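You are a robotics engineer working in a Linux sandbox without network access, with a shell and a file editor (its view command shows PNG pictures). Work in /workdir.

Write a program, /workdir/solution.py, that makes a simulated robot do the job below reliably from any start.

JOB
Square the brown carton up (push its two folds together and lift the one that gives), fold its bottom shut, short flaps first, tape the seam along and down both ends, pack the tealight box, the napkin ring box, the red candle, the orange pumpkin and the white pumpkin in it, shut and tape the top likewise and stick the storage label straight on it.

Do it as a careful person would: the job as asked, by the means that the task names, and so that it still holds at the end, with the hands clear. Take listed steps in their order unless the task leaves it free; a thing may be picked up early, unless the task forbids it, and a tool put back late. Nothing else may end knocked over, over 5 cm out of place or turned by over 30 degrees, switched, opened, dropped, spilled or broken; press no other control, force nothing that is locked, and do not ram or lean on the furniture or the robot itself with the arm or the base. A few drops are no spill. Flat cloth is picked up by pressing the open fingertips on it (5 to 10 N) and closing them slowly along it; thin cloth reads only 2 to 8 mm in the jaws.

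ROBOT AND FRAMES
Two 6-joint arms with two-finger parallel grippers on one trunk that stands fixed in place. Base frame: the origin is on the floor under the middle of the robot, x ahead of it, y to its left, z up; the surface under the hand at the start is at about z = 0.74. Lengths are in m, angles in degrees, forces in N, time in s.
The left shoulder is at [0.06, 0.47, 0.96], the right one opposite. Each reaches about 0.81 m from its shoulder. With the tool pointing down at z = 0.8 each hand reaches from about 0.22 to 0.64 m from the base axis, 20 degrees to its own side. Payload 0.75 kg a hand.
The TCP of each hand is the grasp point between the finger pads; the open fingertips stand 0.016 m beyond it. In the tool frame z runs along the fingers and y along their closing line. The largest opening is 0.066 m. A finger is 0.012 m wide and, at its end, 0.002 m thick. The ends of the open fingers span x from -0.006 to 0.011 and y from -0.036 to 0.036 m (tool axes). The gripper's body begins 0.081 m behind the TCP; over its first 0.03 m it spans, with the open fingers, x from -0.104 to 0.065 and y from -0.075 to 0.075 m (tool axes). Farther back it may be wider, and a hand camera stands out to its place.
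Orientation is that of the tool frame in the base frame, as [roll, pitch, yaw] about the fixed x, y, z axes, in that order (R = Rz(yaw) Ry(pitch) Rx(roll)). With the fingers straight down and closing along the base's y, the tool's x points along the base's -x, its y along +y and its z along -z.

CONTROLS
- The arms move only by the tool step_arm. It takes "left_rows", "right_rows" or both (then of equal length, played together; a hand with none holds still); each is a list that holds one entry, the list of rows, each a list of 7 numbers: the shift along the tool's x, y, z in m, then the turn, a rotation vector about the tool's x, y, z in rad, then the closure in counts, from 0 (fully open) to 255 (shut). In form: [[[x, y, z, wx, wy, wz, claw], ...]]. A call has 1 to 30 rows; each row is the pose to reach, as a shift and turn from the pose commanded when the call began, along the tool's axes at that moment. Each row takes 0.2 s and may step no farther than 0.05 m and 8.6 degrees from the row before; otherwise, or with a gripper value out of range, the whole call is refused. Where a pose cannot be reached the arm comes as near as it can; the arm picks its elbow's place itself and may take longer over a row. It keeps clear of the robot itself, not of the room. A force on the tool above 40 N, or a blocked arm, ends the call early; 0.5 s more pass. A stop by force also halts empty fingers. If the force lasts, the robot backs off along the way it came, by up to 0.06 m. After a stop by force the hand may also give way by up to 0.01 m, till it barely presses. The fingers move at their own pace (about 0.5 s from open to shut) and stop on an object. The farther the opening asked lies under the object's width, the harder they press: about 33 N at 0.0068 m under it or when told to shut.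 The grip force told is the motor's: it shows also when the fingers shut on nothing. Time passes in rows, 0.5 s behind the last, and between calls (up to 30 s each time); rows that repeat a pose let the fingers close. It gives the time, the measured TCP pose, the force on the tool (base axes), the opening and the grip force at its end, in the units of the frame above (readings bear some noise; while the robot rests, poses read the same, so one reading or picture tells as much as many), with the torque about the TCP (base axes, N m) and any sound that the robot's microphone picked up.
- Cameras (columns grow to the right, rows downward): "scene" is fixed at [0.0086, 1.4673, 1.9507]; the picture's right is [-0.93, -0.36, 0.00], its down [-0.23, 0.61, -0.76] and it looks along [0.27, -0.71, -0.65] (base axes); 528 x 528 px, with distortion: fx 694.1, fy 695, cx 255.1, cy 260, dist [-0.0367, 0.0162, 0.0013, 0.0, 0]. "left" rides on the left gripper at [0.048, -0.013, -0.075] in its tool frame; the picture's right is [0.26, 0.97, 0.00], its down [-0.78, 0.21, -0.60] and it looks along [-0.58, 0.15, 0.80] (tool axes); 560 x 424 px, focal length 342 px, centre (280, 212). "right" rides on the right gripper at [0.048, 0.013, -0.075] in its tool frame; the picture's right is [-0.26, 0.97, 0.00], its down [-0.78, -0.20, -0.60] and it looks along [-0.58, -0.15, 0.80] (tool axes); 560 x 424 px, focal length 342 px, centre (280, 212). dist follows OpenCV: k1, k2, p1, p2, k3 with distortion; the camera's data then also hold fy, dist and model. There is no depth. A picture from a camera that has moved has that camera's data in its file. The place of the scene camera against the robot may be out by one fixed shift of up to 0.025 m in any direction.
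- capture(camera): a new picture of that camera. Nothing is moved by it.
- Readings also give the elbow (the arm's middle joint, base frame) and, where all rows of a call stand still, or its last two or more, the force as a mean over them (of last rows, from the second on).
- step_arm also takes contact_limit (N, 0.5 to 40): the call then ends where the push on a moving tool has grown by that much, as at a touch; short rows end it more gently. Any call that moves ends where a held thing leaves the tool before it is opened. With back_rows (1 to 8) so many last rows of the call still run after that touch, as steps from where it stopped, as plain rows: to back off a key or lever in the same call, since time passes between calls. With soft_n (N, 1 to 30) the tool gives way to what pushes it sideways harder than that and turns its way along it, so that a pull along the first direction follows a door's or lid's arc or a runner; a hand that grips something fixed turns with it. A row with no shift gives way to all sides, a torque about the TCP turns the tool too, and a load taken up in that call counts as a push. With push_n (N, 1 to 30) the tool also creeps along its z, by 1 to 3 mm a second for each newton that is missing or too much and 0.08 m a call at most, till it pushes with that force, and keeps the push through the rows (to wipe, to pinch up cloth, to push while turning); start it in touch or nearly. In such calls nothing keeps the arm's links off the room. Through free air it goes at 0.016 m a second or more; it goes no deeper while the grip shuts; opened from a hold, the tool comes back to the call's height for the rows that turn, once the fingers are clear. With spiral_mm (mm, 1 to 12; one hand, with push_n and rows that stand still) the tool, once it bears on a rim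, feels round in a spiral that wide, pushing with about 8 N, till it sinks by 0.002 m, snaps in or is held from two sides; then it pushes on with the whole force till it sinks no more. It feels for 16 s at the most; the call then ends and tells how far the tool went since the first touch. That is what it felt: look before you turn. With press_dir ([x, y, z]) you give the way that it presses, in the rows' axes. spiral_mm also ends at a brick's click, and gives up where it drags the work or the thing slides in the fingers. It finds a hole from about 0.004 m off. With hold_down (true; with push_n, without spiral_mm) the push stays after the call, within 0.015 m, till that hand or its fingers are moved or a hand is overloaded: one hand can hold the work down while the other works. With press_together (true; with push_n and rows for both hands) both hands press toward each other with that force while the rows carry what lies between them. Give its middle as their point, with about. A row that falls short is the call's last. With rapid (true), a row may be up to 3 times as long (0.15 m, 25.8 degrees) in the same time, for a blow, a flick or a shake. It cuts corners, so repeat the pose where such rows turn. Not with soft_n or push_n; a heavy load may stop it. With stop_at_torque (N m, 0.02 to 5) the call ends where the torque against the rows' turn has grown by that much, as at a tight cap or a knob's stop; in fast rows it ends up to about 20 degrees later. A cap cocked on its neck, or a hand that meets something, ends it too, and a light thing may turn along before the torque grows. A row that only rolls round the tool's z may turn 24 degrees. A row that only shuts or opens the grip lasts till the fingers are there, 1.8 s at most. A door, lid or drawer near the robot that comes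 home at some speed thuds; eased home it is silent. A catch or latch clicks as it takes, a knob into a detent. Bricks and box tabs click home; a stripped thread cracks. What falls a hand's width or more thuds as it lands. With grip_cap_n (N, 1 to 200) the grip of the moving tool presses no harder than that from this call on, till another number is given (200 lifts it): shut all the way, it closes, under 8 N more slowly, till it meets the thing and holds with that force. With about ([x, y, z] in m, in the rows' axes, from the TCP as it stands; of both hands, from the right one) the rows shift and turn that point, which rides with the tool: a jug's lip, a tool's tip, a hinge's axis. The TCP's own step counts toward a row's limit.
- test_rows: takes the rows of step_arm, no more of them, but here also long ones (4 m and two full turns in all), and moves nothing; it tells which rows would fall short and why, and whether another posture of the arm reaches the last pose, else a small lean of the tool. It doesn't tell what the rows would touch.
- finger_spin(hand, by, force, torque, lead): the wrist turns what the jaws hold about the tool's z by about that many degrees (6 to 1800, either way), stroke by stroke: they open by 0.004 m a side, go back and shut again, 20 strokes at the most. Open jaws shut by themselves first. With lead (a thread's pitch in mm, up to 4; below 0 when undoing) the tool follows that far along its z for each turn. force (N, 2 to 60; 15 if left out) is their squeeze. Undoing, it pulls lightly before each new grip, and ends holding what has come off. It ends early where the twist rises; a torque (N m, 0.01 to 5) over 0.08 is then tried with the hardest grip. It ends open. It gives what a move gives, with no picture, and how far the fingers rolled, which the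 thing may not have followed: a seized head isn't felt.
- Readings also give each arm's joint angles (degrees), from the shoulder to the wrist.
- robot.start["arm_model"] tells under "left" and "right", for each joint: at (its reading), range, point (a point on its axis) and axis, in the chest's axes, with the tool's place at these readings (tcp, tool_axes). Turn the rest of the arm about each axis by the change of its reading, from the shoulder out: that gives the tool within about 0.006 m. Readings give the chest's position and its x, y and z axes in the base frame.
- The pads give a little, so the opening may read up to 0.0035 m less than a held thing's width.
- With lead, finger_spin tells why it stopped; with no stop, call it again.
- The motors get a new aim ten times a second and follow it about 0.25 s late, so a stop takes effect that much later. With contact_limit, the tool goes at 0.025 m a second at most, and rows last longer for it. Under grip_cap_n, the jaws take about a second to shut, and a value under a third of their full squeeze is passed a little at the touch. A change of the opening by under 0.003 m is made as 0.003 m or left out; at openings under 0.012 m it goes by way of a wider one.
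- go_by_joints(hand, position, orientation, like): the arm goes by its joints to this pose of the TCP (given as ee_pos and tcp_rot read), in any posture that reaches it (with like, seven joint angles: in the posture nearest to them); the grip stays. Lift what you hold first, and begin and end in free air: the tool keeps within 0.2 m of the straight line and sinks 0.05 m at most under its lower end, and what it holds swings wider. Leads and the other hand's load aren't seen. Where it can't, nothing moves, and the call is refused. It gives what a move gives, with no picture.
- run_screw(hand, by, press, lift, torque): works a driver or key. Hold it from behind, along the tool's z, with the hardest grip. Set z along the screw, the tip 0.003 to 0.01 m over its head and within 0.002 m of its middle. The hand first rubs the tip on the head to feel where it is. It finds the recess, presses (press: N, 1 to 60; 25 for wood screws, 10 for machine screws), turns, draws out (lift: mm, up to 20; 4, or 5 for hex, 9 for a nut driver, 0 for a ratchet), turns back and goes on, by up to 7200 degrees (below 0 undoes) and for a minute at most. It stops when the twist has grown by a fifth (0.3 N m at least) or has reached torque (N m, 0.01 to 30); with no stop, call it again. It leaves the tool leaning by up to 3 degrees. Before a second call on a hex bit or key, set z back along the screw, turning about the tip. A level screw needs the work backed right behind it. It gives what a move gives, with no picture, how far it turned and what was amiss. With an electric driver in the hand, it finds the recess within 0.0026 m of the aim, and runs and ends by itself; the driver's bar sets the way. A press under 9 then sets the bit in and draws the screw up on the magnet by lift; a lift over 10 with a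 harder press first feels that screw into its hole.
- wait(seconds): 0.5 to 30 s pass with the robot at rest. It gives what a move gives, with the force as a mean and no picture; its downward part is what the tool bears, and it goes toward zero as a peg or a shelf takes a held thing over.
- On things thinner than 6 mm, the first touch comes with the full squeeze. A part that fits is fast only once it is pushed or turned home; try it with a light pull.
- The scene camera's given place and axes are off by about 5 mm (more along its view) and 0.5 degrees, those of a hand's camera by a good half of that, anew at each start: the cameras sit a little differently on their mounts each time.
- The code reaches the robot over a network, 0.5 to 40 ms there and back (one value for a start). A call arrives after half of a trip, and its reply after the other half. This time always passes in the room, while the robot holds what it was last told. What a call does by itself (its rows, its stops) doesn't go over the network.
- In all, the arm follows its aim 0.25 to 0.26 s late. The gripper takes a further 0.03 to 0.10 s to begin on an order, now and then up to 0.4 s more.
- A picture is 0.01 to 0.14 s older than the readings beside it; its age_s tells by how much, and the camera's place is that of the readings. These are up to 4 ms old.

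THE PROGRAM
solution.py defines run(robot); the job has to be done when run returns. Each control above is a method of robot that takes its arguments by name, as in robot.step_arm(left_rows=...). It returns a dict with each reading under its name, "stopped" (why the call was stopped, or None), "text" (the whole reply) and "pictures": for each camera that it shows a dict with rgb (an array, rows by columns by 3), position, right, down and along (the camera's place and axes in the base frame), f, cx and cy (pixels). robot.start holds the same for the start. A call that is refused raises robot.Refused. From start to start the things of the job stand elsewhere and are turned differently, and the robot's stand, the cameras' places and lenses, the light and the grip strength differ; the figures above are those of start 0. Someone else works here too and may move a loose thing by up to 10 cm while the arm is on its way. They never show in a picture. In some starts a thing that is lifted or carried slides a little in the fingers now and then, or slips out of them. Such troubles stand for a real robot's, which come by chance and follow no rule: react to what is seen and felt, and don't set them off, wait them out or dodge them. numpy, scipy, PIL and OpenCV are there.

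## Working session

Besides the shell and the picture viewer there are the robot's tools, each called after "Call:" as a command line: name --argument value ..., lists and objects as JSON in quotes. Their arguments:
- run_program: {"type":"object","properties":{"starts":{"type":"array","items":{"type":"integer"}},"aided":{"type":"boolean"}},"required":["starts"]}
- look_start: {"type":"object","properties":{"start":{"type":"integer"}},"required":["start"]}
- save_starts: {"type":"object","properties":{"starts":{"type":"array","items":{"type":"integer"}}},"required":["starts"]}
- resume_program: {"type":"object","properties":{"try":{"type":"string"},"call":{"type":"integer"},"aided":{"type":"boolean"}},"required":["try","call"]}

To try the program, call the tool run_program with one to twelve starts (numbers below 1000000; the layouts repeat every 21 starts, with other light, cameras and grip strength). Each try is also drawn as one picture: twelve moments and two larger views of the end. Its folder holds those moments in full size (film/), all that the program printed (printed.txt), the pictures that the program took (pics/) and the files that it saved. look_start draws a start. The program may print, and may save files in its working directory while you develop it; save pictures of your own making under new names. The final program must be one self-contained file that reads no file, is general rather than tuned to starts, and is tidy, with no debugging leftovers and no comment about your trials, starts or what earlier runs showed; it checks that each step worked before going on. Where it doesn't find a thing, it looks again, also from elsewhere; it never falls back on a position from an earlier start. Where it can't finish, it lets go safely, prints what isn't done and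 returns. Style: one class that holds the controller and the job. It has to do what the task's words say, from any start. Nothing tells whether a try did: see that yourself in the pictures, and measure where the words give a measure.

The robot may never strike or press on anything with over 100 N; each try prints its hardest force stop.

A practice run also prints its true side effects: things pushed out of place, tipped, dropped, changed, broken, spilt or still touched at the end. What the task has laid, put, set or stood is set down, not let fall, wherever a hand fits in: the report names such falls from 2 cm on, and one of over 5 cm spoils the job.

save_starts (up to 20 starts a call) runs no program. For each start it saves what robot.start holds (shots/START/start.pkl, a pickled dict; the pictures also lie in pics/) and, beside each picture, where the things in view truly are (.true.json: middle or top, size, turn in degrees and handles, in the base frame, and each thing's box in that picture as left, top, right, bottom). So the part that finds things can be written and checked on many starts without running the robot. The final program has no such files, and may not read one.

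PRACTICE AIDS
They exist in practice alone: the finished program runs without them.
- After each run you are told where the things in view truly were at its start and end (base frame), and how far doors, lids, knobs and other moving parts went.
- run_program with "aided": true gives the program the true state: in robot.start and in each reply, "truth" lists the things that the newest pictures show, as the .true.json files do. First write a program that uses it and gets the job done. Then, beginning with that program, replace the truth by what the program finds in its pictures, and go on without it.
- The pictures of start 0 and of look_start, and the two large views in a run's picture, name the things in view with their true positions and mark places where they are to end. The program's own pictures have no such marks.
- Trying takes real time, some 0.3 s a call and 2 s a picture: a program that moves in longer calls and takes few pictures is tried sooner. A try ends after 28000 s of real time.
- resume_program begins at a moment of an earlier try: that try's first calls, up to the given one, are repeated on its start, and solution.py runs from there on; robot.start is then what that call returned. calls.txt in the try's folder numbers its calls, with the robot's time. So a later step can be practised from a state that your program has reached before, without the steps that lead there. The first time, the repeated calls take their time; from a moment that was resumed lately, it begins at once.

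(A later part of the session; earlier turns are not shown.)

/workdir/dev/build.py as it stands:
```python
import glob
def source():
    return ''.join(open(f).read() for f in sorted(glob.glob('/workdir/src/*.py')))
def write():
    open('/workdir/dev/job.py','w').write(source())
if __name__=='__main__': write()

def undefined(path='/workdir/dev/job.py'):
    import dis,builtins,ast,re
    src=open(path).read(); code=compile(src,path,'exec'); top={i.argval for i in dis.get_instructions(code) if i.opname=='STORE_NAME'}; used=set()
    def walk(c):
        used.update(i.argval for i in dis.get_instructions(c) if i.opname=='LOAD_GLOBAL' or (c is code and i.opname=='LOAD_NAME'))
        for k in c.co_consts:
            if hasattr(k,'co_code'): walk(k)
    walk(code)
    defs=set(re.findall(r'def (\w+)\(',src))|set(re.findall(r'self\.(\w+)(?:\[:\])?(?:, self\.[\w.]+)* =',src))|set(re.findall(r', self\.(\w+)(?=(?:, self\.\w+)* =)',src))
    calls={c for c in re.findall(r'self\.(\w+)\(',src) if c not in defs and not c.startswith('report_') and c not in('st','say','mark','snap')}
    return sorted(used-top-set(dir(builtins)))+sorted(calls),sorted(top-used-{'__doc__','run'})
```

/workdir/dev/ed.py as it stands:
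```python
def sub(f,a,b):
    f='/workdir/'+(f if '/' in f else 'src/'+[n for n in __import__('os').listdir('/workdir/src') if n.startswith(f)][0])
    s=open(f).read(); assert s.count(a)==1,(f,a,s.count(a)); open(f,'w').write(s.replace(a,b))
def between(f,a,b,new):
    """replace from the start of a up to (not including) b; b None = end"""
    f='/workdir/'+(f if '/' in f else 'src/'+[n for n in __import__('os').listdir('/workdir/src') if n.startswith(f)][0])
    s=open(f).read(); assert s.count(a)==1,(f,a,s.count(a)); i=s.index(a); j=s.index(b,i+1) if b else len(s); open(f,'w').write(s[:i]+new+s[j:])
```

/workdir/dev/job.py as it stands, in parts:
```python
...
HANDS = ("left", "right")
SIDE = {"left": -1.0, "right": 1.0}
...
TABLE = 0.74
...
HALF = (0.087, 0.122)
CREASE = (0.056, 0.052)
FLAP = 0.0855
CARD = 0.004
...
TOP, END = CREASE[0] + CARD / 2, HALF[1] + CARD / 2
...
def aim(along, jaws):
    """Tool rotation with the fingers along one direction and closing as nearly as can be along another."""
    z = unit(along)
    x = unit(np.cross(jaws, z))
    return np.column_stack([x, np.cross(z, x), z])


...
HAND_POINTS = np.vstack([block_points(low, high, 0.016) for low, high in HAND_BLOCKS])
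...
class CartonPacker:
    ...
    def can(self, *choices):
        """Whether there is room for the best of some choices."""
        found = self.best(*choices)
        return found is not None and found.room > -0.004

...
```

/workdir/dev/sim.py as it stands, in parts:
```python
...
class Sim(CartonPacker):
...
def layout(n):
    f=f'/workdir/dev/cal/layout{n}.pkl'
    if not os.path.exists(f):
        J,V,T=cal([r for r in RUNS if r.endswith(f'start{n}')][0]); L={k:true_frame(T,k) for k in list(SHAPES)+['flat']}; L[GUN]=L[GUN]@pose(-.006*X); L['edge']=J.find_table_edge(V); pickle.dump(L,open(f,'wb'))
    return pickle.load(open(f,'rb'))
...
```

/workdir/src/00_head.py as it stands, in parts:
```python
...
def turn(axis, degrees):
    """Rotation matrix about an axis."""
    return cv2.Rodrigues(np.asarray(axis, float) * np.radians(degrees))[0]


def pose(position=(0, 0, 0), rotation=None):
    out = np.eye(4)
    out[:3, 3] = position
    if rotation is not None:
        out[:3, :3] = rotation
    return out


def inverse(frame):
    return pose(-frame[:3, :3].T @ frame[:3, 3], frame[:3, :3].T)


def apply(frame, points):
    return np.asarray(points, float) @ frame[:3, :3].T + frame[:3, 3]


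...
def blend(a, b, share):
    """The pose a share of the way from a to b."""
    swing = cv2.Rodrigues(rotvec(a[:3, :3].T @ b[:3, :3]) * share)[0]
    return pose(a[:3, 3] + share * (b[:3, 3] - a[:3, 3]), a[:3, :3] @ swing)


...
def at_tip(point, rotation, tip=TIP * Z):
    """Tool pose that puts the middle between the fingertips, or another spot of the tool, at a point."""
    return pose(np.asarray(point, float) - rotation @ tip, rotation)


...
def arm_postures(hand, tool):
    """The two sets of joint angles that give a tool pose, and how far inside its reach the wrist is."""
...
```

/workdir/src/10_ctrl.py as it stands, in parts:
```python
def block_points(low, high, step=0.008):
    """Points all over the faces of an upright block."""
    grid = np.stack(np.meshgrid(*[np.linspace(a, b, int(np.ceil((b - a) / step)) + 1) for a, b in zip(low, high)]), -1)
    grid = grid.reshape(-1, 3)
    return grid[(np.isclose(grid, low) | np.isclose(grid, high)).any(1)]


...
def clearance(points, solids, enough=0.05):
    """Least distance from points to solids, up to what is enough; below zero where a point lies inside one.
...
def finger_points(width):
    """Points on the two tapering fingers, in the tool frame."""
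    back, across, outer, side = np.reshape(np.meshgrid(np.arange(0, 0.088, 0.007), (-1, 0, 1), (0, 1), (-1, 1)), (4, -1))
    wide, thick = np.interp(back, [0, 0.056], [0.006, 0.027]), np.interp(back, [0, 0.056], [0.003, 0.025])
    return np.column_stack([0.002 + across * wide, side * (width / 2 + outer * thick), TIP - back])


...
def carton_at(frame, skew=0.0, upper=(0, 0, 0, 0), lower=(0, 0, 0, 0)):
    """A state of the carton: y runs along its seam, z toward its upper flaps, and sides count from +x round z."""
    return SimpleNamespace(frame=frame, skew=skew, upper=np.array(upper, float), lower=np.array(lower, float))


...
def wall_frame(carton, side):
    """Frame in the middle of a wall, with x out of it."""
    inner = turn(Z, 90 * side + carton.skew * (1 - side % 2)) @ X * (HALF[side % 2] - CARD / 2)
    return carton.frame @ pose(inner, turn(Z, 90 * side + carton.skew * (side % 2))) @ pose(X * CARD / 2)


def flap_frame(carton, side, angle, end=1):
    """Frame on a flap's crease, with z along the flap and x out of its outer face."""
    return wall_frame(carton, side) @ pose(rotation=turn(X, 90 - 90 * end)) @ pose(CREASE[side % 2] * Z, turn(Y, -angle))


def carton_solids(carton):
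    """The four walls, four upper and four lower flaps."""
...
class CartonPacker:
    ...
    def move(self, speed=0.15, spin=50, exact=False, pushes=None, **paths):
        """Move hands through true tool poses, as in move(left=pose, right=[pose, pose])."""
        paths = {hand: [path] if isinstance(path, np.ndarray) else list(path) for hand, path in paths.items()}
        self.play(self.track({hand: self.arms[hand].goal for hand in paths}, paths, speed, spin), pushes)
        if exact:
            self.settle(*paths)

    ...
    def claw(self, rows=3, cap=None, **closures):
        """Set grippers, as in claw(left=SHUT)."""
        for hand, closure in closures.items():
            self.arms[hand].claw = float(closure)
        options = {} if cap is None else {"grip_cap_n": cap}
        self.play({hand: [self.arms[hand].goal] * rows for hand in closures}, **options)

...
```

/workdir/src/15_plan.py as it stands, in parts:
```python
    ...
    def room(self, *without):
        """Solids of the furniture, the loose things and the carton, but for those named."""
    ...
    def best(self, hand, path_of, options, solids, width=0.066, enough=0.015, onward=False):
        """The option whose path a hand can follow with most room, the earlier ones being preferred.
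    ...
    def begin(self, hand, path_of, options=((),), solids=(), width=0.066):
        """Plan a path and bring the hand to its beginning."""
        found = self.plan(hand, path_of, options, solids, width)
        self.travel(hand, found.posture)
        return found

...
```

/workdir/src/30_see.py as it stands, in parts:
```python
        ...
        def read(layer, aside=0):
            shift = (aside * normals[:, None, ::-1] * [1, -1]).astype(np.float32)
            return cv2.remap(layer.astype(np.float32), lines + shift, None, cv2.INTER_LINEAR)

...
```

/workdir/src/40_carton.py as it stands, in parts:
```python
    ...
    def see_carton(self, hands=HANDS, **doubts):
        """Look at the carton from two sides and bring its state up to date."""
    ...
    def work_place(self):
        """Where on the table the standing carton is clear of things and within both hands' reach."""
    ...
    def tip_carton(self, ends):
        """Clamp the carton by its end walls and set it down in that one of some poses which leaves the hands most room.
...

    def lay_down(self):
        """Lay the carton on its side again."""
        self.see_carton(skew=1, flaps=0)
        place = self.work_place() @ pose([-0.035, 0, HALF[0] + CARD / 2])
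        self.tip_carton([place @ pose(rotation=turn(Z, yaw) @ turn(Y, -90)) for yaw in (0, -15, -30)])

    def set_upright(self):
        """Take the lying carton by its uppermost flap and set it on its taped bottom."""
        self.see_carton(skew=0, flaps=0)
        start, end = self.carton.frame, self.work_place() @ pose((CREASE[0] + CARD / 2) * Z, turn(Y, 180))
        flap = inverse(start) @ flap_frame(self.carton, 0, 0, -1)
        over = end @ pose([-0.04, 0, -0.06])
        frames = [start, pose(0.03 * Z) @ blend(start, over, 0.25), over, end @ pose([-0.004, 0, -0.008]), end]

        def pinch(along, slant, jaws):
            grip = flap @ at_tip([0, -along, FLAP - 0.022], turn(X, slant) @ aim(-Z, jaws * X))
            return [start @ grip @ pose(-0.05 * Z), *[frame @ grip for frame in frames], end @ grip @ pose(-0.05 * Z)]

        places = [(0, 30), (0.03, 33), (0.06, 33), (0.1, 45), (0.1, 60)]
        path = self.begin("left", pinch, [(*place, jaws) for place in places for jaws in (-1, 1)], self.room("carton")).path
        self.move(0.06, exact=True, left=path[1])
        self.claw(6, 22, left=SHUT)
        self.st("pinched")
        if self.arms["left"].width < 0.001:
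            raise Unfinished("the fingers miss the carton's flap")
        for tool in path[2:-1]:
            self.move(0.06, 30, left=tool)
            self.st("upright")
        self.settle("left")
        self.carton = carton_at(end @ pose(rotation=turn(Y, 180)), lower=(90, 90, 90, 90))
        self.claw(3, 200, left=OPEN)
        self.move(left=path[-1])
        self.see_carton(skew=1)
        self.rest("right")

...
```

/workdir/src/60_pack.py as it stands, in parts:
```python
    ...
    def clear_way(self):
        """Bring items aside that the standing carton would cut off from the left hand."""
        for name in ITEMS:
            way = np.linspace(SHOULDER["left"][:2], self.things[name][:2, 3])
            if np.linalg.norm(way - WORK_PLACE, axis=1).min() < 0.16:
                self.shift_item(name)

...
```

```bash
cd /workdir && cat src/35_things.py src/60_pack.py src/70_label.py; cat dev/go.py dev/lg.sh dev/sum.sh dev/s.sh
```

```text
    # ---------------------------------------------------------------- taking things

    def resting(self, name, frame):
        """Where a thing comes to rest under a frame: on the table, or on the carton's floor."""
        frame = pose([*frame[:2, 3], TABLE + REST_HEIGHT[name]], aim(Z, frame[:3, 1]))
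        return pose(FLOOR * self.inside(frame) * Z) @ frame

    def recognise(self, name, views, near=None, within=0.13):
        """Note where a thing lies, if the views show it clearly."""
        frame, match = self.spot(name, views, near, within)
        frame, quality = self.fit_thing(name, views, self.resting(name, frame))
        self.report_thing(name, frame, match, quality)
        if match > LEAST_MATCH.get(name, 0.4) and quality > 0.25:
            self.things[name] = frame
            return True
        return False

    def locate(self, hand, name):
        """Look for a thing where it was last seen, then from other sides, then all over the table."""
        last = self.things.get(name)
        views = []
        for where in ((0, 62, 0.3), (35, 55, 0.38), (-35, 55, 0.38)) if last is not None else ():
            views.append(self.view_of(hand, apply(last, SHAPES[name][-1][1].mean(0)), *where))
            if self.recognise(name, views, last):
                return
        self.rest(OTHER[hand])
        views = [self.view_of(hand, np.array([x, -SIDE[hand] * y, TABLE]), 0, 62, 0.4)
                 for x, y in ((0.35, 0.45), (0.58, 0.42), (0.58, 0.15), (0.35, 0.15))]
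        if not self.recognise(name, views):
            raise Unfinished(f"the {name} is not to be seen")

    def come_to(self, hand, name, approach):
        """Find a thing and approach it, again if it has moved meanwhile; gives the plan that approach() made."""
        for _ in range(3):
            self.locate(hand, name)
            plan = approach()
            self.settle(hand)
            frame, quality = self.fit_thing(name, [self.look(hand)], self.things[name])
            self.report_thing(name, frame, 0, quality)
            if quality > 0.25 and gap(frame, self.things[name])[0] < 0.008:
                return plan
        raise Unfinished(f"the {name} does not stay where it is seen")

    def grasp(self, hand, name, force):
        """Shut a hand on a thing."""
        arm, widths = self.arms[hand], HELD_WIDTH.get(name, ITEM_WIDTH)
        self.claw(6, force, **{hand: SHUT})
        self.say("grasp", name, arm.width, self.reply[f"{hand}_finger_force"])
        if not widths[0] < arm.width < widths[1]:
            self.claw(**{hand: OPEN})
            raise Unfinished(f"the fingers miss the {name}")
        arm.holds, arm.grip = name, inverse(self.tool(hand)) @ self.things.pop(name)

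    def release(self, hand, width=0.066):
        """Open a hand, and note where what it held now lies."""
        arm = self.arms[hand]
        self.things[arm.holds] = self.resting(arm.holds, self.tool(hand) @ arm.grip)
        arm.holds, arm.load, arm.point = None, None, TIP * Z
        self.claw(3, 200, **{hand: closure(width)})

    def set_down(self, hand):
        """Lay what a hand holds on a free part of the table."""
        arm = self.arms[hand]

        def lower(x, y, yaw):
            place = pose([x, -SIDE[hand] * y, TABLE + 0.023], turn(Z, yaw) @ turn(Y, 55 * (arm.holds == LABEL)))
            return [pose(height * Z) @ place @ inverse(arm.grip) for height in (0.1, 0.03 * (arm.holds == LABEL))]

        spots = itertools.product((0.45, 0.37, 0.53), (0.35, 0.45, 0.25, 0.15), range(0, 360, 45))
        path = self.begin(hand, lower, list(spots), self.room("table")).path
        self.move(0.06, **{hand: path[1]})
        self.release(hand)
        self.move(**{hand: path[0]})

    # ---------------------------------------------------------------- packing

    @staticmethod
    def item_grip(pitch, yaw, tilt=0):
        """Tool pose about an item's middle: pitched about the jaws' line, and tilted along it."""
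        side = turn(Z, yaw) @ turn(Y, tilt)
        return pose(side @ Z * (0.007 + abs(tilt) / 3000), side @ turn(X, -pitch) @ aim(-Z, X))

    def inside(self, frame):
        """Whether a thing lies within the carton's walls."""
        return (np.abs(apply(inverse(self.carton.frame), frame[:3, 3])) < (*HALF, CREASE[0])).all()

    def ways_in(self, name, grip):
        """The choices for lowering an item, held with a grip, into the carton.

        The hand leans across the carton, so that its rail stays in the middle while its fingers reach one of two rows.
        """
        points, half = apply(grip, SHAPES[name][0][1]), SHAPES[name][0][1].max(0)
        packed = self.room("table", "carton", name)

        def held(row, pitch):
            return turn(Y, -23 * row) @ turn(X, -pitch) @ aim(-Z, X)

        def lower(level, row, y, pitch):
            rotation = held(row, pitch)
            bottom = FLOOR + 0.002 + level - CREASE[0] - (points @ rotation.T)[:, 2].min()
            return [self.carton.frame @ pose([0.035 * row, along, z], turned) for along, z, turned in (
                (min(y, 0), 0.19, held(row, 35)), (y, 0.1, rotation), (y, bottom + 0.02, rotation), (y, bottom, rotation))]

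        def choices(places):
            free = [(level, row, y) for level, row, y in places if clearance(
                apply(self.carton.frame @ pose([0.045 * row, y, level - 0.026], turn(Z, 90)), block_points(-half, half)), packed) > 0]
            return "left", lower, [(*place, pitch) for place in free for pitch in (0, 10, 20, 25, 30, -6)
                                   if (held(place[1], pitch) @ grip[:3, 2])[2] > (0.86 if name in ROUND else 0.91)], packed + carton_solids(self.carton)[:8], 0.056

        usual = choices([(0, 1, y) for y in (0.06, 0.004, -0.054, -0.062)] if name in ROUND else [(0, -1, y) for y in (0.048, -0.05)])
        return usual if usual[2] else choices(itertools.product((0, 0.04), (-1, 1), np.arange(-0.07, 0.061, 0.01)))

    def ways_to_take(self, name):
        """The choices for taking an item squarely, with a grip that also fits into the carton."""
        def take(*angles):
            grip = self.things[name] @ self.item_grip(*angles)
            return [grip @ pose(-0.06 * Z), grip, pose(0.06 * Z) @ grip]

        pitches = [pitch for pitch in (0, 10, 20, 30, 40) if self.can(*self.ways_in(name, inverse(self.item_grip(pitch, 90))))]
        yaws = range(0, 360, 20) if name in ROUND else (90, -90)
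        return "left", take, list(itertools.product(pitches, yaws)), self.room("table", name)

    def take_item(self, name, ways):
        """Grip an item in one of the ways that ways(name) gives, and tell the rest of that path."""
        self.arms["left"].claw, self.arms["left"].point = OPEN, TIP * Z
        path = self.come_to("left", name, lambda: self.begin(*ways(name))).path
        self.move(0.06, exact=True, left=path[1])
        self.grasp("left", name, 11)
        return path[2:]

    def ways_to_shift(self, name):
        """The choices for moving an item, with whatever grip reaches it, to a free spot near the left arm."""
        start, solids = self.things[name], self.room("table", name)
        spots = [np.array([x, y, start[2, 3]]) for x in np.arange(self.table_edge + 0.07, 0.64, 0.03) for y in np.arange(0.17, 0.55, 0.03)]
        spots = [spot for spot in spots if np.linalg.norm(spot - SHOULDER["left"]) < 0.61 and clearance(spot[None], solids, 0.1) > 0.06]
        spots.sort(key=lambda spot: abs(np.linalg.norm(spot - start[:3, 3]) - 0.08))

        def shift(angles, spot=start[:3, 3], lift=0.002):
            grip = start @ self.item_grip(*angles)
            end = pose(spot - start[:3, 3]) @ grip
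            return [grip @ pose(-0.06 * Z), grip, pose(lift * Z) @ grip, pose(lift * Z) @ end, end]

        grips = itertools.product((0, 20, 30, 40), range(0, 360, 10), (0,) if name in ROUND else (0, 12, -12, 22, -22))
        askew = {grip: np.hypot(grip[1] % 180 - 90, grip[2]) * (name not in ROUND) for grip in grips}
        angles = self.plan("left", shift, [(grip,) for grip in sorted(askew, key=askew.get) if askew[grip] < 38], solids).option
        return "left", shift, [(*angles, spot, lift) for lift in (0.002, 0.048) for spot in spots[:10]], solids

    def shift_item(self, name):
        self.move(0.08, exact=True, left=self.take_item(name, self.ways_to_shift))
        self.release("left")
        self.move(left=self.goal("left") @ pose(-0.06 * Z))

    def clear_way(self):
        """Bring items aside that the standing carton would cut off from the left hand."""
        for name in ITEMS:
            way = np.linspace(SHOULDER["left"][:2], self.things[name][:2, 3])
            if np.linalg.norm(way - WORK_PLACE, axis=1).min() < 0.16:
                self.shift_item(name)

    def look_inside(self, name, near, within):
        """Look down into the open carton, bring its place up to date and tell whether an item shows in it, if only in the shade."""
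        view = self.view_of("left", apply(self.carton.frame, -0.04 * Z), 0, 80, 0.36)
        carton, quality = self.fit_carton([view], self.carton, 0.005, 2, 0, 2)
        self.report_carton(carton, quality, [view])
        if quality < FAIR_FIT or gap(carton.frame, self.carton.frame)[0] > 0.004:
            self.see_carton(("left", "left"), skew=0)
        brighter = SimpleNamespace(**{**vars(view), "rgb": view.rgb * 2.2})
        return any(self.recognise(name, [picture], near, within) and self.inside(self.things[name]) for picture in (view, brighter))

    def pack(self, name):
        """Take an item from the table and set it down in a free place in the carton."""
        if not self.arms["left"].holds:
            if self.troubles and self.look_inside(name, self.carton.frame, 0.14):
                return
            if not self.can(*self.ways_to_take(name)):
                self.shift_item(name)
            self.move(0.08, left=self.take_item(name, self.ways_to_take))
        plan = self.begin(*self.ways_in(name, self.arms["left"].grip))
        path, row = plan.path, plan.option[1]
        for tool in path[1:]:
            self.move(0.07, 30, exact=tool is not path[-1], left=tool)
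            self.st("in", "l")
        if self.arms["left"].width < ITEM_WIDTH[0]:
            raise Unfinished(f"the {name} is no longer in the hand")
        self.release("left", min(self.arms["left"].width + 0.013, 0.064))
        self.things[name] = pose(0.008 * row * self.carton.frame[:3, 0]) @ self.things[name]
        self.move(0.08, 30, left=path[-2::-1])
        self.look_inside(name, self.things[name], 0.025)

    # ---------------------------------------------------------------- the label

    def fetch_label(self):
        """Pinch the label's free end and draw it off its feeder."""
        arm = self.arms["right"]

        def peel(yaw, pitch):
            rotation = turn(Y, pitch) @ turn(Z, yaw) @ aim(X, Z)
            return [self.things[LABEL] @ at_tip([x, 0, z], rotation)
                    for x, z in ((-0.1, 0.03), (-0.07, 0), (-0.043, -0.004), (-0.055, 0.015), (-0.1, 0.13))]

        arm.claw, arm.point = closure(0.022), TIP * Z
        options = list(itertools.product((0, 15, -15, 30, -30), (35, 40, 45, 50)))
        plan = self.come_to("right", LABEL, lambda: self.begin("right", peel, options, self.room(LABEL), 0.022))
        place = self.things[LABEL]
        for tool in plan.path[1:3]:
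            self.move(0.04, exact=True, right=tool)
        self.grasp("right", LABEL, 200)
        arm.grip = inverse(at_tip([-0.043, 0, 0], turn(Y, -DROOP) @ turn(Z, plan.option[0]) @ aim(X, Z)))
        self.move(0.04, right=plan.path[3:])
        frame, quality = self.fit_thing(LABEL, [self.look("right")], place, (0.002, 0.002, 0.001, 0, 0, 0.02))
        self.report_label("left behind", quality)
        if quality > 0.45:
            arm.holds, self.things[LABEL] = None, frame
            raise Unfinished("the label stays on its feeder")

    def stick_label(self):
        """Lay the label on the top along the seam, hold it down while the fingers leave it, and press it on all over."""
        arm = self.arms["right"]
        self.see_carton(("left", "left"), skew=0, flaps=0)
        if not arm.holds:
            self.fetch_label()
        top = self.carton.frame @ pose((CREASE[0] + CARD / 2) * Z, turn(Z, 90))

        def lay(aside):
            return [top @ at_tip([x, aside, z], turn(Y, pitch + DROOP), -0.043 * X) @ inverse(arm.grip) for x, z, pitch in (
                (-0.028, 0.11, 20), (-0.028, 0.07, 20), (-0.031, 0.05, 25), (-0.036, 0.025, 38), (-0.038, 0.012, 47),
                (-0.08, 0.012, 47), (-0.12, 0.07, 47))]

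        def bear(x, lean=35):
            return [top @ at_tip([x, aside, z], turn(Y, lean) @ aim(-Z, -Y)) for z in (0.035, 0.014, 0.004)]

        def dab(x):
            self.move(0.06, pushes={"left": 0 * Z}, left=[self.shifted("left", 0.01 * Z), bear(x)[1]])
            self.move(0.03, pushes={"left": -8 * Z}, left=[bear(x)[2]] * 3)

        aside, = self.begin("right", lay, [(-0.044,), (0.044,)], self.room("carton")).option
        frame = self.tool("right") @ arm.grip
        views = [self.view_of("left", frame[:3, 3], 0, 55, 0.25)]
        frame, quality = self.fit_thing(LABEL, views, frame, (0.003, 0.006, 0, 0, 0, 0.12))
        self.report_label("in hand", quality, frame, views)
        if quality > 0.3:
            arm.grip = inverse(self.tool("right")) @ frame
        path = lay(aside)
        self.arms["left"].claw, self.arms["left"].point = closure(0.045), TIP * Z
        self.begin("left", bear, [(0.09,)])
        self.move(0.05, exact=True, right=path[:2])
        self.move(0.03, 20, right=path[2:5])
        self.report_label("laid")
        dab(0.017)
        self.release("right", 0.017)
        self.move(0.03, right=path[5:])
        self.report_label("left")
        for x in (0.047, 0.03, 0, -0.03, -0.047):
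            dab(x)
        self.move(0.06, pushes={"left": 0 * Z}, left=self.shifted("left", 0.05 * Z))
        wanted = self.things[LABEL] = top @ pose(aside * Y)
        self.rest("right")
        views = [self.view_of("left", wanted[:3, 3], 0, 70, 0.25)]
        frame, quality = self.fit_thing(LABEL, views, wanted, (0.008, 0.008, 0.001, 0, 0, 0.1))
        self.report_label("stuck", quality, frame, views)
        if quality < 0.3 or gap(frame, wanted)[1] > 8:
            raise Unfinished("the label is not straight on the top")
"""go.py STATE step step ...  -> writes solution.py"""
import sys,build; build.write(); u=build.undefined(); any(u) and print("UNDEFINED",u[0],"unused",u[1])
st=sys.argv[1]; steps=sys.argv[2:]
open('/workdir/solution.py','w').write(f'''import sys; sys.path.insert(0,'/workdir/dev')
from h import *
def run(robot):
    J=Dev(robot{'' if st=='-' else ','+repr(st)})
    for s in {steps!r}:
        exec(s if '.' in s else 'J.'+s+('' if '(' in s else '()'))
        if '.' not in s: J.mark(s.split('(')[0]+('2' if os.path.exists(s.split('(')[0]+'.pkl') else ''))
''')
#!/bin/bash
cut -c1-150 /workdir/runs/$1/log.txt | sed 's/  */ /g; s/\[ /[/g; s/ [0-9]*s\]/]/; s/ F[0-9]* q2 [-.0-9]*//; s/true/t/'
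#!/bin/bash
# sum.sh RUN : troubles and last step per start
for d in $(ls -dv /workdir/runs/$1_start*); do echo "== $(basename $d): $(grep -h STEP $d/log.txt | tail -1) $(tail -1 $d/printed.txt | cut -c1-40)"; grep -h TROUBLE $d/log.txt | sed 's/a move fell short: stopped in //; s/; the commanded pose is now the measured one//; s/ (the readings.*@/ @/; s/TROUBLE //' | cut -c1-${W:-190} | head -${N:-5}; done
#!/bin/bash
# s.sh 'regex of plan names' [layouts]   (env STEPS)
p=$1; shift
OMP_NUM_THREADS=1 python3 /workdir/dev/sim.py -v "$@" 2>&1| grep -E "^plan \w+ ($p)|^route| ok |FAIL|ARMS|Error|job.py.*line.*ZZZ" | tr '\n' ';' | sed 's/plan //g; s/right //g; s/left //g; s/np.float64//g; s/, /,/g; s/};/}\n/g'
```

```bash
cd /workdir && dev/lg.sh 072_start0 | sed -n '/STEP lay_down/,$p' | head -70; cat dev/sim.py dev/off.py
```

```text
[277] STEP lay_down
[283] carton q0.48 err [6. -1. 0.] y0.2 skew -1.0 [87. 90. 86. 90.]
[283] rw=87.8 C(319 -63 881 y-54 t90)
[283] work place 0.4 -0.02 35 0.0035
[283] plan left clamp ['left', 0.035, -180, 9] 36
[285] plan right clamp ['right', 0.035, -135, 9] -3
[288] carry rw=87.8 C(318 -64 882 y-53 t90) |l e-2,-1,0 F-6.6,8.3,2 w65.9 |r e0,0,1 F3.0,-4.7,1 w65.7
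[289] carry rw=87.8 C(317 -64 933 y-53 t90) |l e-2,-1,-3 F-1.8,2.1,1 w65.9 |r e-1,1,0 F3.3,-4.4,-2 w65.7
[290] carry rw=87.8 C(320 -51 873 y-69 t45) |l e-2,1,-2 F-1.2,4.0,-1 w65.9 |r e-1,2,1 F-0.2,-6.2,-0 w65.5
[291] carry rw=87.8 C(361 -36 847 y-85 t1) |l e0,1,-3 F-0.5,5.6,1 w65.9 |r e-1,0,2 F-1.5,-7.1,-2 w65.5
[292] carry rw=87.8 C(362 -34 752 y-85 t1) |l e0,2,-2 F0.7,4.1,-0 w65.9 |r e-2,2,0 F1.4,-4.1,-0 w65.7
[295] down rw=87.8 C(363 -33 742 y-85 t0) |l e0,-1,-1 F1.7,-2.6,-1 w65.9 |r e-2,5,3 F2.2,3.7,1 w65.5
[296] MARK lay_down
[296] STEP set_upright
[302] carton q0.49 err [6. -3. -1.] y-1.2 skew -1.0 [87. 90. 86. 90.]
[302] btf=0.7 rw=87.8 C(363 -33 742 y-85 t0)
[302] work place 0.4 -0.02 35 0.0035
[302] plan left pinch [0.1, 60, -1] 50
[309] pinched btf=0.7 ftf=1.2 ltf=1.5 rw=87.8 C(350 -54 742 y-88 t0) |l e-1,-1,0 F-0.0,0.5,-0 w0.0 |r e1,0,0 F0.3,-0.4,3 w65.5
[309] TROUBLE 1 set_upright the fingers miss the carton's flap @ set_upright:1371
[311] MARK trouble1
[324] carton q0.58 err [7. -4. -1.] y-0.0 skew -1.0 [87. 90. 86. 90.]
[324] btf=0.7 ftf=1.2 ltf=1.5 rw=87.8 
[324] work place 0.4 -0.02 35 0.0035
[324] plan left pinch [0.1, 60, -1] 50
[328] pinched btf=0.7 ftf=1.1 ltf=1.5 rtf=1.0 rw=87.8 |l e0,0,1 F-0.0,0.4,-0 w0.0 |r e0,0,0 F0.2,-0.3,0 w65.5
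[328] TROUBLE 2 set_upright the fingers miss the carton's flap @ set_upright:1371
[330] MARK trouble2
[343] carton q0.56 err [6. -3. -1.] y0.3 skew -1.0 [87. 90. 86. 90.]
[343] btf=0.7 ltf=1.5 rtf=1.2 rw=87.8 
[343] work place 0.4 -0.02 35 0.0035
[343] TROUBLE 3 set_upright the left hand has no reach for its pinch @ set_upright:1366 begin:737 plan:731
[345] MARK trouble3
[356] carton q0.55 err [6. -3. -0.] y0.1 skew -1.0 [87. 90. 86. 90.]
[356] btf=0.7 ltf=1.5 rtf=1.2 rw=87.8 
[356] work place 0.4 -0.02 35 0.0035
[356] TROUBLE 4 set_upright the left hand has no reach for its pinch @ set_upright:1366 begin:737 plan:731
[358] MARK trouble4
[358] STEP let_go
"""kinematic run of job steps with ideal perception: sim.py [-v] layouts... ; STEPS env = comma list"""
import sys,os,io,contextlib,traceback; sys.path.insert(0,'/workdir/dev')
from views import *
class Fake:
    class Refused(Exception): pass
    def __init__(s): s.start=pickle.load(open('/workdir/shots/5/start.pkl','rb')); s.t=0; s.n=0
    def rep(s):
        s.n+=1; d=dict(time=s.t,stopped=None,text='heard: rip snap')
        for k,a in s.J.arms.items():
            T=arm_chain(k,a.goal)[2]
            d.update({k+'_ee_pos':T[:3,3],k+'_tcp_rot':Rotation.from_matrix(T[:3,:3]).as_euler('xyz',degrees=True),k+'_joint angles':np.degrees(np.insert(a.goal,2,0)),k+'_width':max(0.066*(1-a.claw/255),getattr(s.J,'fake_width',0) if a.claw==255 else 0),k+'_force':np.zeros(3),k+'_finger_force':0})
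        return d
    def step_arm(s,**k):
        for n,r in k.items():
            if n.endswith('_rows') and n!='back_rows':
                r=np.array(r[0]); P=[np.eye(4)]+[small_motion(x[:3],x[3:6]) for x in r]; m=len(r)
                g=np.array([gap(a,b) for a,b in zip(P,P[1:])]).max(0)
                assert g[0]<.15 and g[1]<25.8,g
        s.t+=0.2*m+.5; return s.rep()
    def wait(s,seconds): s.t+=seconds; return s.rep()
    def go_by_joints(s,**k): return s.rep()
class Sim(CartonPacker):
    def __init__(s,L):
        R=Fake(); R.J=s; super().__init__(R); s.worst={}; s.verbose=os.environ.get("Q")
        for h in HANDS: s.jump(h,np.radians(SURVEY[0]))
        s.table_edge=L['edge']; s.carton=lying_carton(L['flat'],2); s.things={k:L[k] for k in SHAPES}
        s.fixtures.append(block(s.things[LABEL], [-0.034, -0.061, -0.075], [0.086, 0.061, 0])); s.gun_home=L[GUN]
    def say(s,*a):
        print(*[round(float(x),3) if isinstance(x,(float,np.floating)) else x for x in a])
        if a[0]=='plan' and a[4]<4: s.worst[a[2]]=min(a[4],s.worst.get(a[2],99))
        if a[0]=='work place': s.worst['wp']='%.2f,%.2f,%d'%a[1:4]
    def st(s,*a): pass
    def see_carton(s,hands=HANDS,**k):
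        for h,b in zip(hands,(-35,25)): s.aim_camera(h,s.carton.frame[:3,3]+.02*Z,b,50,.37)
        return []
    def look(s,h): return None
    def play(s,tracks,*a,**k):
        super().play(tracks,*a,**k)
        if s.arms['right'].holds==GUN and 'right' in tracks:
            for q in tracks['right']:
                T=s.tool_at('right',q)
                if apply(T,s.arms['right'].point)[2]>.8 and abs(T[2,2])>.4: s.worst['twist']=max(s.worst.get('twist',0),round(float(abs(T[2,2])),2))
        m=s.margin('left',s.arms['left'].goal,s.arm_solids('right'),s.arms['left'].width)
        if m<.004: print('ARMS',round(m*1e3)); s.worst['arms_'+s.step]=min(round(m*1e3),s.worst.get('arms_'+s.step,99))
exec(open('/workdir/dev/sim_stubs.py').read())
def layout(n):
    f=f'/workdir/dev/cal/layout{n}.pkl'
    if not os.path.exists(f):
        J,V,T=cal([r for r in RUNS if r.endswith(f'start{n}')][0]); L={k:true_frame(T,k) for k in list(SHAPES)+['flat']}; L[GUN]=L[GUN]@pose(-.006*X); L['edge']=J.find_table_edge(V); pickle.dump(L,open(f,'wb'))
    return pickle.load(open(f,'rb'))
def one(n):
    out=io.StringIO(); t=time.time(); J=Sim(layout(n)); res='ok'
    with contextlib.redirect_stdout(out):
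        try:
            for J.step in os.environ.get('STEPS',ALL).split(';'): print('##',J.step); eval('J.'+J.step+('' if '(' in J.step else '()'))
        except Unfinished as e: res=f'FAIL {J.step}: {e}'; traceback.print_exc(-3,file=out)
    return (out.getvalue() if '-v' in sys.argv else '')+f'{n} {res} t={J.robot.t:.0f} calls={J.robot.n} cpu={time.time()-t:.0f} {J.worst}'
if __name__=='__main__':
    from multiprocessing import Pool
    for r in Pool(2).imap(one,[int(a) for a in sys.argv[1:] if a[0]!='-'] or [int(r.split('start')[1]) for r in RUNS]): print(r)
"""offline copy of a checkpoint, on the kinematic fake robot"""
import sys; sys.path.insert(0,'/workdir/dev')
from sim import *
def state(name,fit=None):
    J=Sim(layout(5)); R=J.robot; d=pickle.load(open('/workdir/runs/'+name+'.pkl','rb')); d.pop('_n'); J.T=d.pop('_T')
    for h in HANDS:
        for k,v in J.arms[h].__dict__.items(): d['arms'][h].__dict__.setdefault(k,v)
    J.__dict__.update(d); J.step='x'
    if fit: J.carton=pickle.load(open('/workdir/runs/'+fit+'.fit','rb'))[1]
    return J
```

```bash
cd /workdir && cat dev/sim_stubs.py; cat > /tmp/p.py <<'E'
import sys; sys.path.insert(0,'/workdir/dev')
import build; build.write()
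from off import *
c=carton_at(np.eye(4),0,(90,90,90,90))
S=carton_solids(c); S=[s for k,s in enumerate(S) if k!=8]
flap=flap_frame(c,0,0,-1)
for w in (0.066,0.04):
  print('width',w)
  for along in (-0.06,-0.03,0,0.03,0.06,0.08,0.1):
    row=[]
    for slant in (0,15,30,38,45,52,60):
        m=[]
        for jaws in (-1,1):
            grip=flap@at_tip([0,-along,FLAP-0.022],turn(X,slant)@aim(-Z,jaws*X))
            m.append(min(clearance(apply(grip@pose(-d*Z),np.vstack([finger_points(w),HAND_POINTS])),S) for d in (0,.01,.02,.03,.05)))
        row.append('%3d/%3d'%tuple(np.round(np.array(m)*1e3)))
    print('%5.2f'%along,*row)
E
python3 /tmp/p.py; grep -h "plan left pinch\|plan right clamp" runs/072_start*/log.txt runs/066*/log.txt | head -30
```

```text
ALL='clear_way;square_up;stand_up;fold_short_flaps;fold_long_flaps;seal;lay_down;set_upright;rest("right");pack_all;fold_short_flaps;fold_long_flaps;seal;stick_label'
def feel(s,way,most,*hands): s.move(**{h:s.shifted(h,way*most*.4) for h in hands})
Sim.feel=feel; Sim.mark=lambda *a:0
Sim.report_thing=Sim.report_gun=lambda *a,**k:0
Sim.spot=lambda s,name,views,near=None,*a:(near,2)
Sim.fit_thing=lambda s,name,views,frame,*a:(frame,.6)
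def grasp(s,hand,name,force): s.fake_width=np.mean(HELD_WIDTH.get(name,ITEM_WIDTH))+.001; CartonPacker.grasp(s,hand,name,force)
Sim.check_tape=lambda s:setattr(s,"taped",False)
Sim.grasp=grasp
Sim.fake_width=.003
Sim.report_carton=lambda *a:0
Sim.fit_carton=lambda s,v,c,*a,**k:(c,.6)
def upright(s): s.carton=carton_at(s.work_place()@pose(.058*Z),lower=(90,)*4); s.rest('right')
def pack_all(s):
    for n in ITEMS: s.pack(n)
Sim.upright=upright; Sim.pack_all=pack_all
Sim.report_label=lambda *a:0
Sim.fit_thing=lambda s,name,views,frame,*a:(frame,.41)
def closed(s):
    s.upright(); s.carton.upper[:]=90
    for n in ITEMS: s.things.pop(n)
Sim.closed=closed
if os.environ.get('WP'):
    WP=[float(v) for v in os.environ['WP'].split(',')]
    Sim.work_place=lambda s:pose([*WP[:2],TABLE],turn(Z,WP[2]))
Sim.look=lambda s,h:SimpleNamespace(rgb=1)
width 0.066
-0.06  46/ 42  50/ 50  50/ 32  50/ 16  50/  0  32/ -1   9/ -1
-0.03  50/ 50  50/ 50  50/ 15  42/  1  28/ -1  13/ -1   0/ -1
 0.00  50/ 50  50/ 50  32/ 26  19/ 14   7/  8   0/  0  -1/  0
 0.03  50/ 50  49/ 50  25/ 42  14/ 32   8/ 25   5/ 16  -2/  4
 0.06  42/ 46  31/ 35  17/ 21   9/ 12   1/  5  -2/  0  -1/ -2
 0.08  24/ 27  15/ 18   5/  9   1/  3   0/  0  -2/  0  -2/ -1
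 0.10   5/  9  -1/  3  -1/ -1   1/ -2   0/ -1  -1/  0  -2/ -2
width 0.04
-0.06  46/ 42  50/ 50  50/ 32  50/ 16  50/  0  32/ -1   9/ -1
-0.03  50/ 50  50/ 50  50/ 15  42/  1  28/ -1  13/ -1   0/ -1
 0.00  50/ 50  50/ 50  32/ 26  19/ 14   7/  8   0/  0  -1/  0
 0.03  50/ 50  49/ 50  25/ 42  14/ 32   8/ 25   5/ 16  -2/  4
 0.06  42/ 46  31/ 35  17/ 21   9/ 12   1/  5  -2/  0  -1/ -2
 0.08  24/ 27  15/ 18   5/  9   1/  3   0/  0  -2/  0  -2/ -1
 0.10   5/  9  -1/  3  -1/ -1   1/ -2   0/ -1  -1/  0  -2/ -2
[81 143s] plan right clamp ['right', 0.035, -180, 9] 11
[285 511s] plan right clamp ['right', 0.035, -135, 9] -3
[302 543s] plan left pinch [0.1, 60, -1] 50
[324 588s] plan left pinch [0.1, 60, -1] 50
[97 170s] plan right clamp ['right', 0.05, -180, 9] 11
[94 167s] plan right clamp ['right', 0.02, -165, 9] 13
[97 166s] plan right clamp ['right', 0.02, 0, -5] 10
[84 147s] plan right clamp ['right', 0.035, 135, 9] 17
[94 170s] plan right clamp ['right', 0.05, -180, 9] 9
[307 551s] plan right clamp ['right', 0.035, -180, 9] 29
[328 592s] plan left pinch [0, 30, -1] 50grep: runs/066*/log.txt: No such file or directory
```

```bash
cd /workdir && cat > /tmp/e.py <<'E'
import sys; sys.path.insert(0,'/workdir/dev')
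from ed import *
between('40','    def lay_down(self):','        self.move(0.06, exact=True, left=path[1])\n        self.claw(6, 22','''    def lay_down(self):
        """Lay the carton on its side again, so that the left hand can take it by a flap."""
        self.see_carton(skew=1, flaps=0)
        place = self.work_place()
        ends = [place @ pose([x, y, HALF[0] + CARD / 2], turn(Z, yaw) @ turn(Y, -90))
                for x, y, yaw in itertools.product((-0.035, -0.06), (0, 0.03, 0.06), (0, -12, 12))]
        self.tip_carton([end for end in ends if self.can(*self.ways_upright(end, place))])

    def ways_upright(self, start, place):
        """The choices for taking the lying carton by its uppermost flap and setting it on a place."""
        flap = flap_frame(carton_at(np.eye(4), self.carton.skew), 0, 0, -1)
        end = place @ pose(TOP * Z, turn(Y, 180))
        over = end @ pose([-0.04, 0, -0.06])
        frames = [start, pose(0.03 * Z) @ blend(start, over, 0.25), over, end @ pose([-0.004, 0, -0.008]), end]

        def pinch(along, slant, jaws):
            grip = flap @ at_tip([0, -along, FLAP - 0.022], turn(X, slant) @ aim(-Z, jaws * X))
            return [start @ grip @ pose(-0.05 * Z), *[frame @ grip for frame in frames], end @ grip @ pose(-0.05 * Z)]

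        spots = [(0, 30), (0.03, 33), (0.06, 33), (0.035, 42)]
        return "left", pinch, [(*spot, jaws) for spot in spots for jaws in (-1, 1)], self.room("carton")

    def set_upright(self):
        """Set the lying carton on its taped bottom."""
        self.see_carton(skew=0, flaps=0)
        place = self.work_place()
        path = self.begin(*self.ways_upright(self.carton.frame, place)).path
''')
sub('40','carton_at(end @ pose(rotation=turn(Y, 180)), lower=(90, 90, 90, 90))','carton_at(place @ pose(TOP * Z), lower=(90, 90, 90, 90))')
E
cat dev/ed.py; python3 /tmp/e.py; grep -n "def set_upright" -A14 src/40_carton.py
cat > /tmp/p.py <<'E'
import sys; sys.path.insert(0,'/workdir/dev')
import build; build.write()
from off import *
def ev(n):
    J=Sim(layout(n)); J.say=lambda *a:0; J.step='x'; J.clear_way(); place=J.work_place(); J.carton=carton_at(place@pose((CREASE[0]+FLAP)*Z),0,(90,)*4); start=J.carton.frame
    def way(end):
        lifted, over = [pose((TABLE + 0.195 - frame[2, 3]) * Z) @ frame for frame in (start, end)]
        return [start, lifted, blend(lifted, over, 0.5), over, pose(0.012 * Z) @ end, pose(-0.001 * Z) @ end]
    def clamp(hand, end, aside, roll, lean):
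        wall = inverse(start) @ wall_frame(J.carton, 2 + int(SIDE[hand]))
        touch = wall @ at_tip([CARD / 2, SIDE[hand] * aside, 0], turn(X, roll) @ turn(Y, lean) @ aim(-X, Y))
        return [start @ touch @ pose(-0.025 * Z), *[frame @ touch for frame in way(end)], end @ touch @ pose(-0.025 * Z)]
    out=f'{n} edge {J.table_edge:.2f} {place[:2,3]} {np.degrees(np.arctan2(place[1,0],place[0,0])):.0f}:'
    for x,y in itertools.product((-.035,),(0,.03,.06)):
      out+=' |'
      for yaw in (12,0,-12):
        end=place @ pose([x, y, HALF[0] + CARD / 2], turn(Z, yaw) @ turn(Y, -90))
        r=max(min((p.room if p else -.099) for p in [J.best(h,clamp,list(itertools.product([h],[end],[a],range(-180,180,15),(9,-5))),J.room('carton')) for h in HANDS]) for a in (.02,.035,.05))
        p=J.best(*J.ways_upright(end,place))
        pts=np.vstack([apply(f,block_points(-h,h,.02)) for f,h in carton_solids(carton_at(end,0,(90,)*4))])
        out+=' %d/%s/%d'%(r*1e3,'%d'%(p.option[1]) if p else '-',clearance(pts,J.room('table','carton'))*1e3)
    return out
from multiprocessing import Pool
for r in Pool(2).imap(ev,[int(r.split('start')[1]) for r in RUNS]): print(r)
E
OMP_NUM_THREADS=1 python3 /tmp/p.py
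```

```text
def sub(f,a,b):
    f='/workdir/'+(f if '/' in f else 'src/'+[n for n in __import__('os').listdir('/workdir/src') if n.startswith(f)][0])
    s=open(f).read(); assert s.count(a)==1,(f,a,s.count(a)); open(f,'w').write(s.replace(a,b))
def between(f,a,b,new):
    """replace from the start of a up to (not including) b; b None = end"""
    f='/workdir/'+(f if '/' in f else 'src/'+[n for n in __import__('os').listdir('/workdir/src') if n.startswith(f)][0])
    s=open(f).read(); assert s.count(a)==1,(f,a,s.count(a)); i=s.index(a); j=s.index(b,i+1) if b else len(s); open(f,'w').write(s[:i]+new+s[j:])
225:    def set_upright(self):
226-        """Set the lying carton on its taped bottom."""
227-        self.see_carton(skew=0, flaps=0)
228-        place = self.work_place()
229-        path = self.begin(*self.ways_upright(self.carton.frame, place)).path
230-        self.move(0.06, exact=True, left=path[1])
231-        self.claw(6, 22, left=SHUT)
232-        self.st("pinched")
233-        if self.arms["left"].width < 0.001:
234-            raise Unfinished("the fingers miss the carton's flap")
235-        for tool in path[2:-1]:
236-            self.move(0.06, 30, left=tool)
237-            self.st("upright")
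238-        self.settle("left")
239-        self.carton = carton_at(place @ pose(TOP * Z), lower=(90, 90, 90, 90))
5 edge 0.27 [ 0.39 -0.03] 38: | -99/30/45 -20/30/30 -13/33/41 | -99/30/39 -14/30/17 -10/33/15 | -99/30/27 -20/30/16 0/30/-2
0 edge 0.28 [ 0.4  -0.02] 35: | -99/30/50 -23/30/50 -8/33/50 | -99/30/50 -12/30/50 -2/33/50 | -99/30/40 -10/30/50 5/30/50
2 edge 0.32 [ 0.41 -0.03] 38: | -99/30/31 -99/30/21 -99/33/14 | -99/30/7 -99/30/19 -99/33/0 | -99/30/-3 -99/30/-10 -99/30/4
4 edge 0.22 [ 0.38 -0.03] 35: | -99/30/50 0/30/50 -1/33/50 | -99/30/37 -2/30/48 11/33/50 | -22/30/20 -1/30/31 11/30/47
7 edge 0.27 [ 0.39 -0.03] 35: | -99/30/48 9/30/50 12/33/38 | -99/30/24 0/30/34 11/33/44 | -99/30/7 0/30/5 18/30/31
8 edge 0.22 [ 0.36 -0.06] 35: | -7/30/33 2/30/40 15/33/48 | -7/30/8 -2/30/14 15/33/35 | -7/30/-11 -6/30/-10 3/30/9
9 edge 0.27 [ 0.39 -0.03] 35: | -99/30/50 9/30/50 12/33/50 | -99/30/37 0/30/50 11/33/50 | -99/30/8 0/30/32 11/30/50
13 edge 0.22 [ 0.38 -0.03] 35: | -99/30/50 0/30/50 -1/33/50 | -99/30/37 -2/30/48 5/33/50 | -22/30/20 -2/30/31 11/30/47
16 edge 0.21 [0.35 0.04] 44: | -99/30/19 -99/30/27 -99/30/30 | -99/30/2 -99/30/10 -99/30/22 | -99/30/-18 -99/30/-10 -99/30/1
18 edge 0.22 [ 0.36 -0.05] 32: | -6/30/20 7/30/46 23/33/50 | -7/30/0 0/30/16 17/33/36 | -7/30/-3 -3/30/-11 14/30/7
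20 edge 0.26 [ 0.39 -0.03] 35: | -99/30/50 -5/30/50 -6/33/50 | -99/30/47 -3/30/50 0/33/50 | -99/30/30 -9/30/41 4/30/50
```

```bash
cd /workdir && python3 - <<'E'
s=open('/tmp/p.py').read()
s=s.replace("itertools.product((-.035,),(0,.03,.06))","itertools.product((max(J.table_edge+.045,.3),),(-.05,-.02,.01,.04))").replace("for yaw in (12,0,-12)","for yaw in (25,15,5)").replace("end=place @ pose([x, y, HALF[0]","end=pose([x, y, TABLE+HALF[0]")
open('/tmp/p.py','w').write(s)
E
OMP_NUM_THREADS=1 python3 /tmp/p.py
```

```text
5 edge 0.27 [ 0.39 -0.03] 38: | -12/30/38 6/33/50 12/-/50 | -4/30/18 6/33/23 12/-/45 | -4/30/-2 6/33/-6 12/-/15 | -4/30/-3 6/33/-13 12/42/-12
0 edge 0.28 [ 0.4  -0.02] 35: | -7/30/47 -1/42/44 0/-/28 | -1/30/47 -1/33/50 0/-/50 | -1/30/47 8/33/50 15/-/50 | 0/30/47 7/33/50 15/-/50
2 edge 0.32 [ 0.41 -0.03] 38: | -99/33/19 -99/-/30 -99/-/50 | -99/33/-3 -99/-/0 -99/-/22 | -99/33/-3 -99/42/-13 -99/-/-7 | -99/33/-13 -99/42/-4 -99/-/-13
4 edge 0.22 [ 0.38 -0.03] 35: | 3/30/27 13/33/43 17/-/50 | 5/30/27 17/33/43 17/-/50 | 5/30/27 17/33/43 17/42/50 | 3/30/27 17/30/43 17/42/50
7 edge 0.27 [ 0.39 -0.03] 35: | 0/30/38 23/33/50 22/-/50 | 8/30/37 23/33/50 21/-/43 | 9/30/10 23/33/30 22/-/33 | 8/30/-13 23/33/1 22/42/14
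8 edge 0.22 [ 0.36 -0.06] 35: | 2/30/21 15/33/36 20/-/46 | 2/30/-4 15/33/13 20/-/16 | 2/30/-11 15/33/-11 20/42/-10 | 2/30/-8 15/30/-13 20/42/-13
9 edge 0.27 [ 0.39 -0.03] 35: | 0/30/38 21/33/50 21/-/50 | 0/30/38 23/33/50 21/-/50 | 1/30/34 23/33/47 18/-/50 | 8/30/6 23/33/18 21/42/26
13 edge 0.22 [ 0.38 -0.03] 35: | -1/30/27 6/33/43 17/-/50 | 5/30/27 17/33/43 17/-/50 | 5/30/27 17/33/43 17/42/50 | 3/30/27 17/30/43 17/42/50
16 edge 0.21 [0.35 0.04] 44: | -99/30/-19 -99/33/-19 -99/-/-19 | -99/30/5 -99/33/-10 -99/-/-19 | -99/30/27 -99/33/18 -99/42/0 | -99/30/27 -99/30/43 -99/42/28
18 edge 0.22 [ 0.36 -0.05] 32: | 5/30/27 17/33/43 19/-/50 | 5/30/2 17/33/18 19/-/27 | 5/30/-11 17/33/-5 19/42/0 | 3/30/-7 17/30/-11 19/42/-13
20 edge 0.26 [ 0.39 -0.03] 35: | -1/30/32 20/33/48 16/-/50 | 4/30/32 22/33/48 16/-/50 | 1/30/32 21/33/48 16/-/50 | 0/30/32 21/33/48 16/42/50
```

```bash
cd /workdir && cat > /tmp/q.py <<'E'
import sys; sys.path.insert(0,'/workdir/dev')
from off import *
for n,(x,y,yaw) in ((2,(.365,-.05,22)),(16,(.3,.04,20))):
    J=Sim(layout(n)); J.say=lambda *a:0; J.step='x'; J.clear_way(); place=J.work_place(); J.carton=carton_at(place@pose((CREASE[0]+FLAP)*Z),0,(90,)*4); start=J.carton.frame
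    print(n,{k:v[:2,3].round(2) for k,v in J.things.items()})
    def way(end):
        lifted, over = [pose((TABLE + 0.195 - frame[2, 3]) * Z) @ frame for frame in (start, end)]
        return [start, lifted, blend(lifted, over, 0.5), over, pose(0.012 * Z) @ end, pose(-0.001 * Z) @ end]
    def clamp(hand, end, aside, roll, lean):
        wall = inverse(start) @ wall_frame(J.carton, 2 + int(SIDE[hand]))
        touch = wall @ at_tip([CARD / 2, SIDE[hand] * aside, 0], turn(X, roll) @ turn(Y, lean) @ aim(-X, Y))
        return [start @ touch @ pose(-0.025 * Z), *[frame @ touch for frame in way(end)], end @ touch @ pose(-0.025 * Z)]
    end=pose([x, y, TABLE+HALF[0] + CARD / 2], turn(Z, yaw) @ turn(Y, -90))
    for h in HANDS:
      for a in (.02,.05):
        p=J.best(h,clamp,list(itertools.product([h],[end],[a],range(-180,180,15),(9,-5))),J.room('carton'))
        print(h,a,p and (p.option[2:],p.room))
        if not p:
          for roll in (-180,-90,0,90):
            print('  ',roll,[ '%d:%d'%(arm_postures(h,T)[1]*1e3,np.degrees(arm_postures(h,T)[0][0][1])) for T in clamp(h,end,a,roll,9)])
E
python3 /tmp/q.py
```

```text
2 {'tealight box': array([0.46, 0.29]), 'napkin ring box': array([0.71, 0.18]), 'red candle': array([0.46, 0.16]), 'orange pumpkin': array([0.45, 0.38]), 'white pumpkin': array([0.37, 0.19]), 'label': array([ 0.72, -0.44]), 'tape gun': array([ 0.38, -0.49])}
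left 0.02 ((0.02, -90, 9), np.float64(0.014579177460366589))
left 0.05 ((0.05, -165, 9), np.float64(0.016056652205659612))
right 0.02 None
   -180 ['-7:82', '1:79', '2:72', '100:42', '194:32', '183:47', '179:49', '179:49']
   -90 ['23:70', '29:68', '33:62', '100:47', '159:41', '141:55', '138:57', '133:58']
   0 ['-16:89', '-7:89', '0:83', '53:56', '127:41', '117:54', '115:56', '107:57']
   90 ['-45:85', '-33:85', '-29:81', '53:51', '160:32', '156:45', '154:47', '151:47']
right 0.05 None
   -180 ['-35:82', '-26:82', '-25:77', '78:43', '194:28', '189:42', '186:44', '186:44']
   -90 ['-3:86', '1:82', '5:73', '80:48', '161:37', '149:51', '146:53', '141:54']
   0 ['-44:89', '-35:88', '-28:84', '33:59', '127:38', '122:50', '120:52', '113:52']
   90 ['-73:85', '-61:85', '-57:80', '31:54', '157:29', '159:41', '158:43', '155:42']
16 {'napkin ring box': array([0.56, 0.51]), 'red candle': array([0.63, 0.3 ]), 'orange pumpkin': array([0.37, 0.47]), 'white pumpkin': array([0.54, 0.41]), 'label': array([ 0.66, -0.18]), 'tape gun': array([ 0.31, -0.19]), 'tealight box': array([0.55, 0.2 ])}
left 0.02 ((0.02, -90, 9), np.float64(-0.0021037570775293))
left 0.05 ((0.05, -105, 9), np.float64(0.005059388547017978))
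right 0.02 None
   -180 ['-10:82', '-3:82', '-1:77', '117:38', '234:28', '221:43', '218:46', '225:45']
   -90 ['21:71', '25:70', '29:63', '118:43', '199:36', '180:52', '175:54', '177:54']
   0 ['-20:89', '-12:89', '-4:84', '70:51', '167:36', '156:49', '153:51', '152:51']
   90 ['-49:85', '-39:85', '-34:81', '69:46', '200:27', '196:41', '193:43', '197:42']
right 0.05 None
   -180 ['-39:82', '-32:82', '-30:77', '93:39', '233:23', '228:38', '225:40', '232:40']
   -90 ['-7:86', '-3:86', '1:77', '97:44', '201:32', '188:47', '185:49', '187:49']
   0 ['-48:89', '-40:88', '-33:84', '49:54', '167:32', '162:45', '160:47', '159:47']
   90 ['-78:85', '-67:85', '-63:80', '46:49', '197:23', '199:36', '198:38', '201:37']
```

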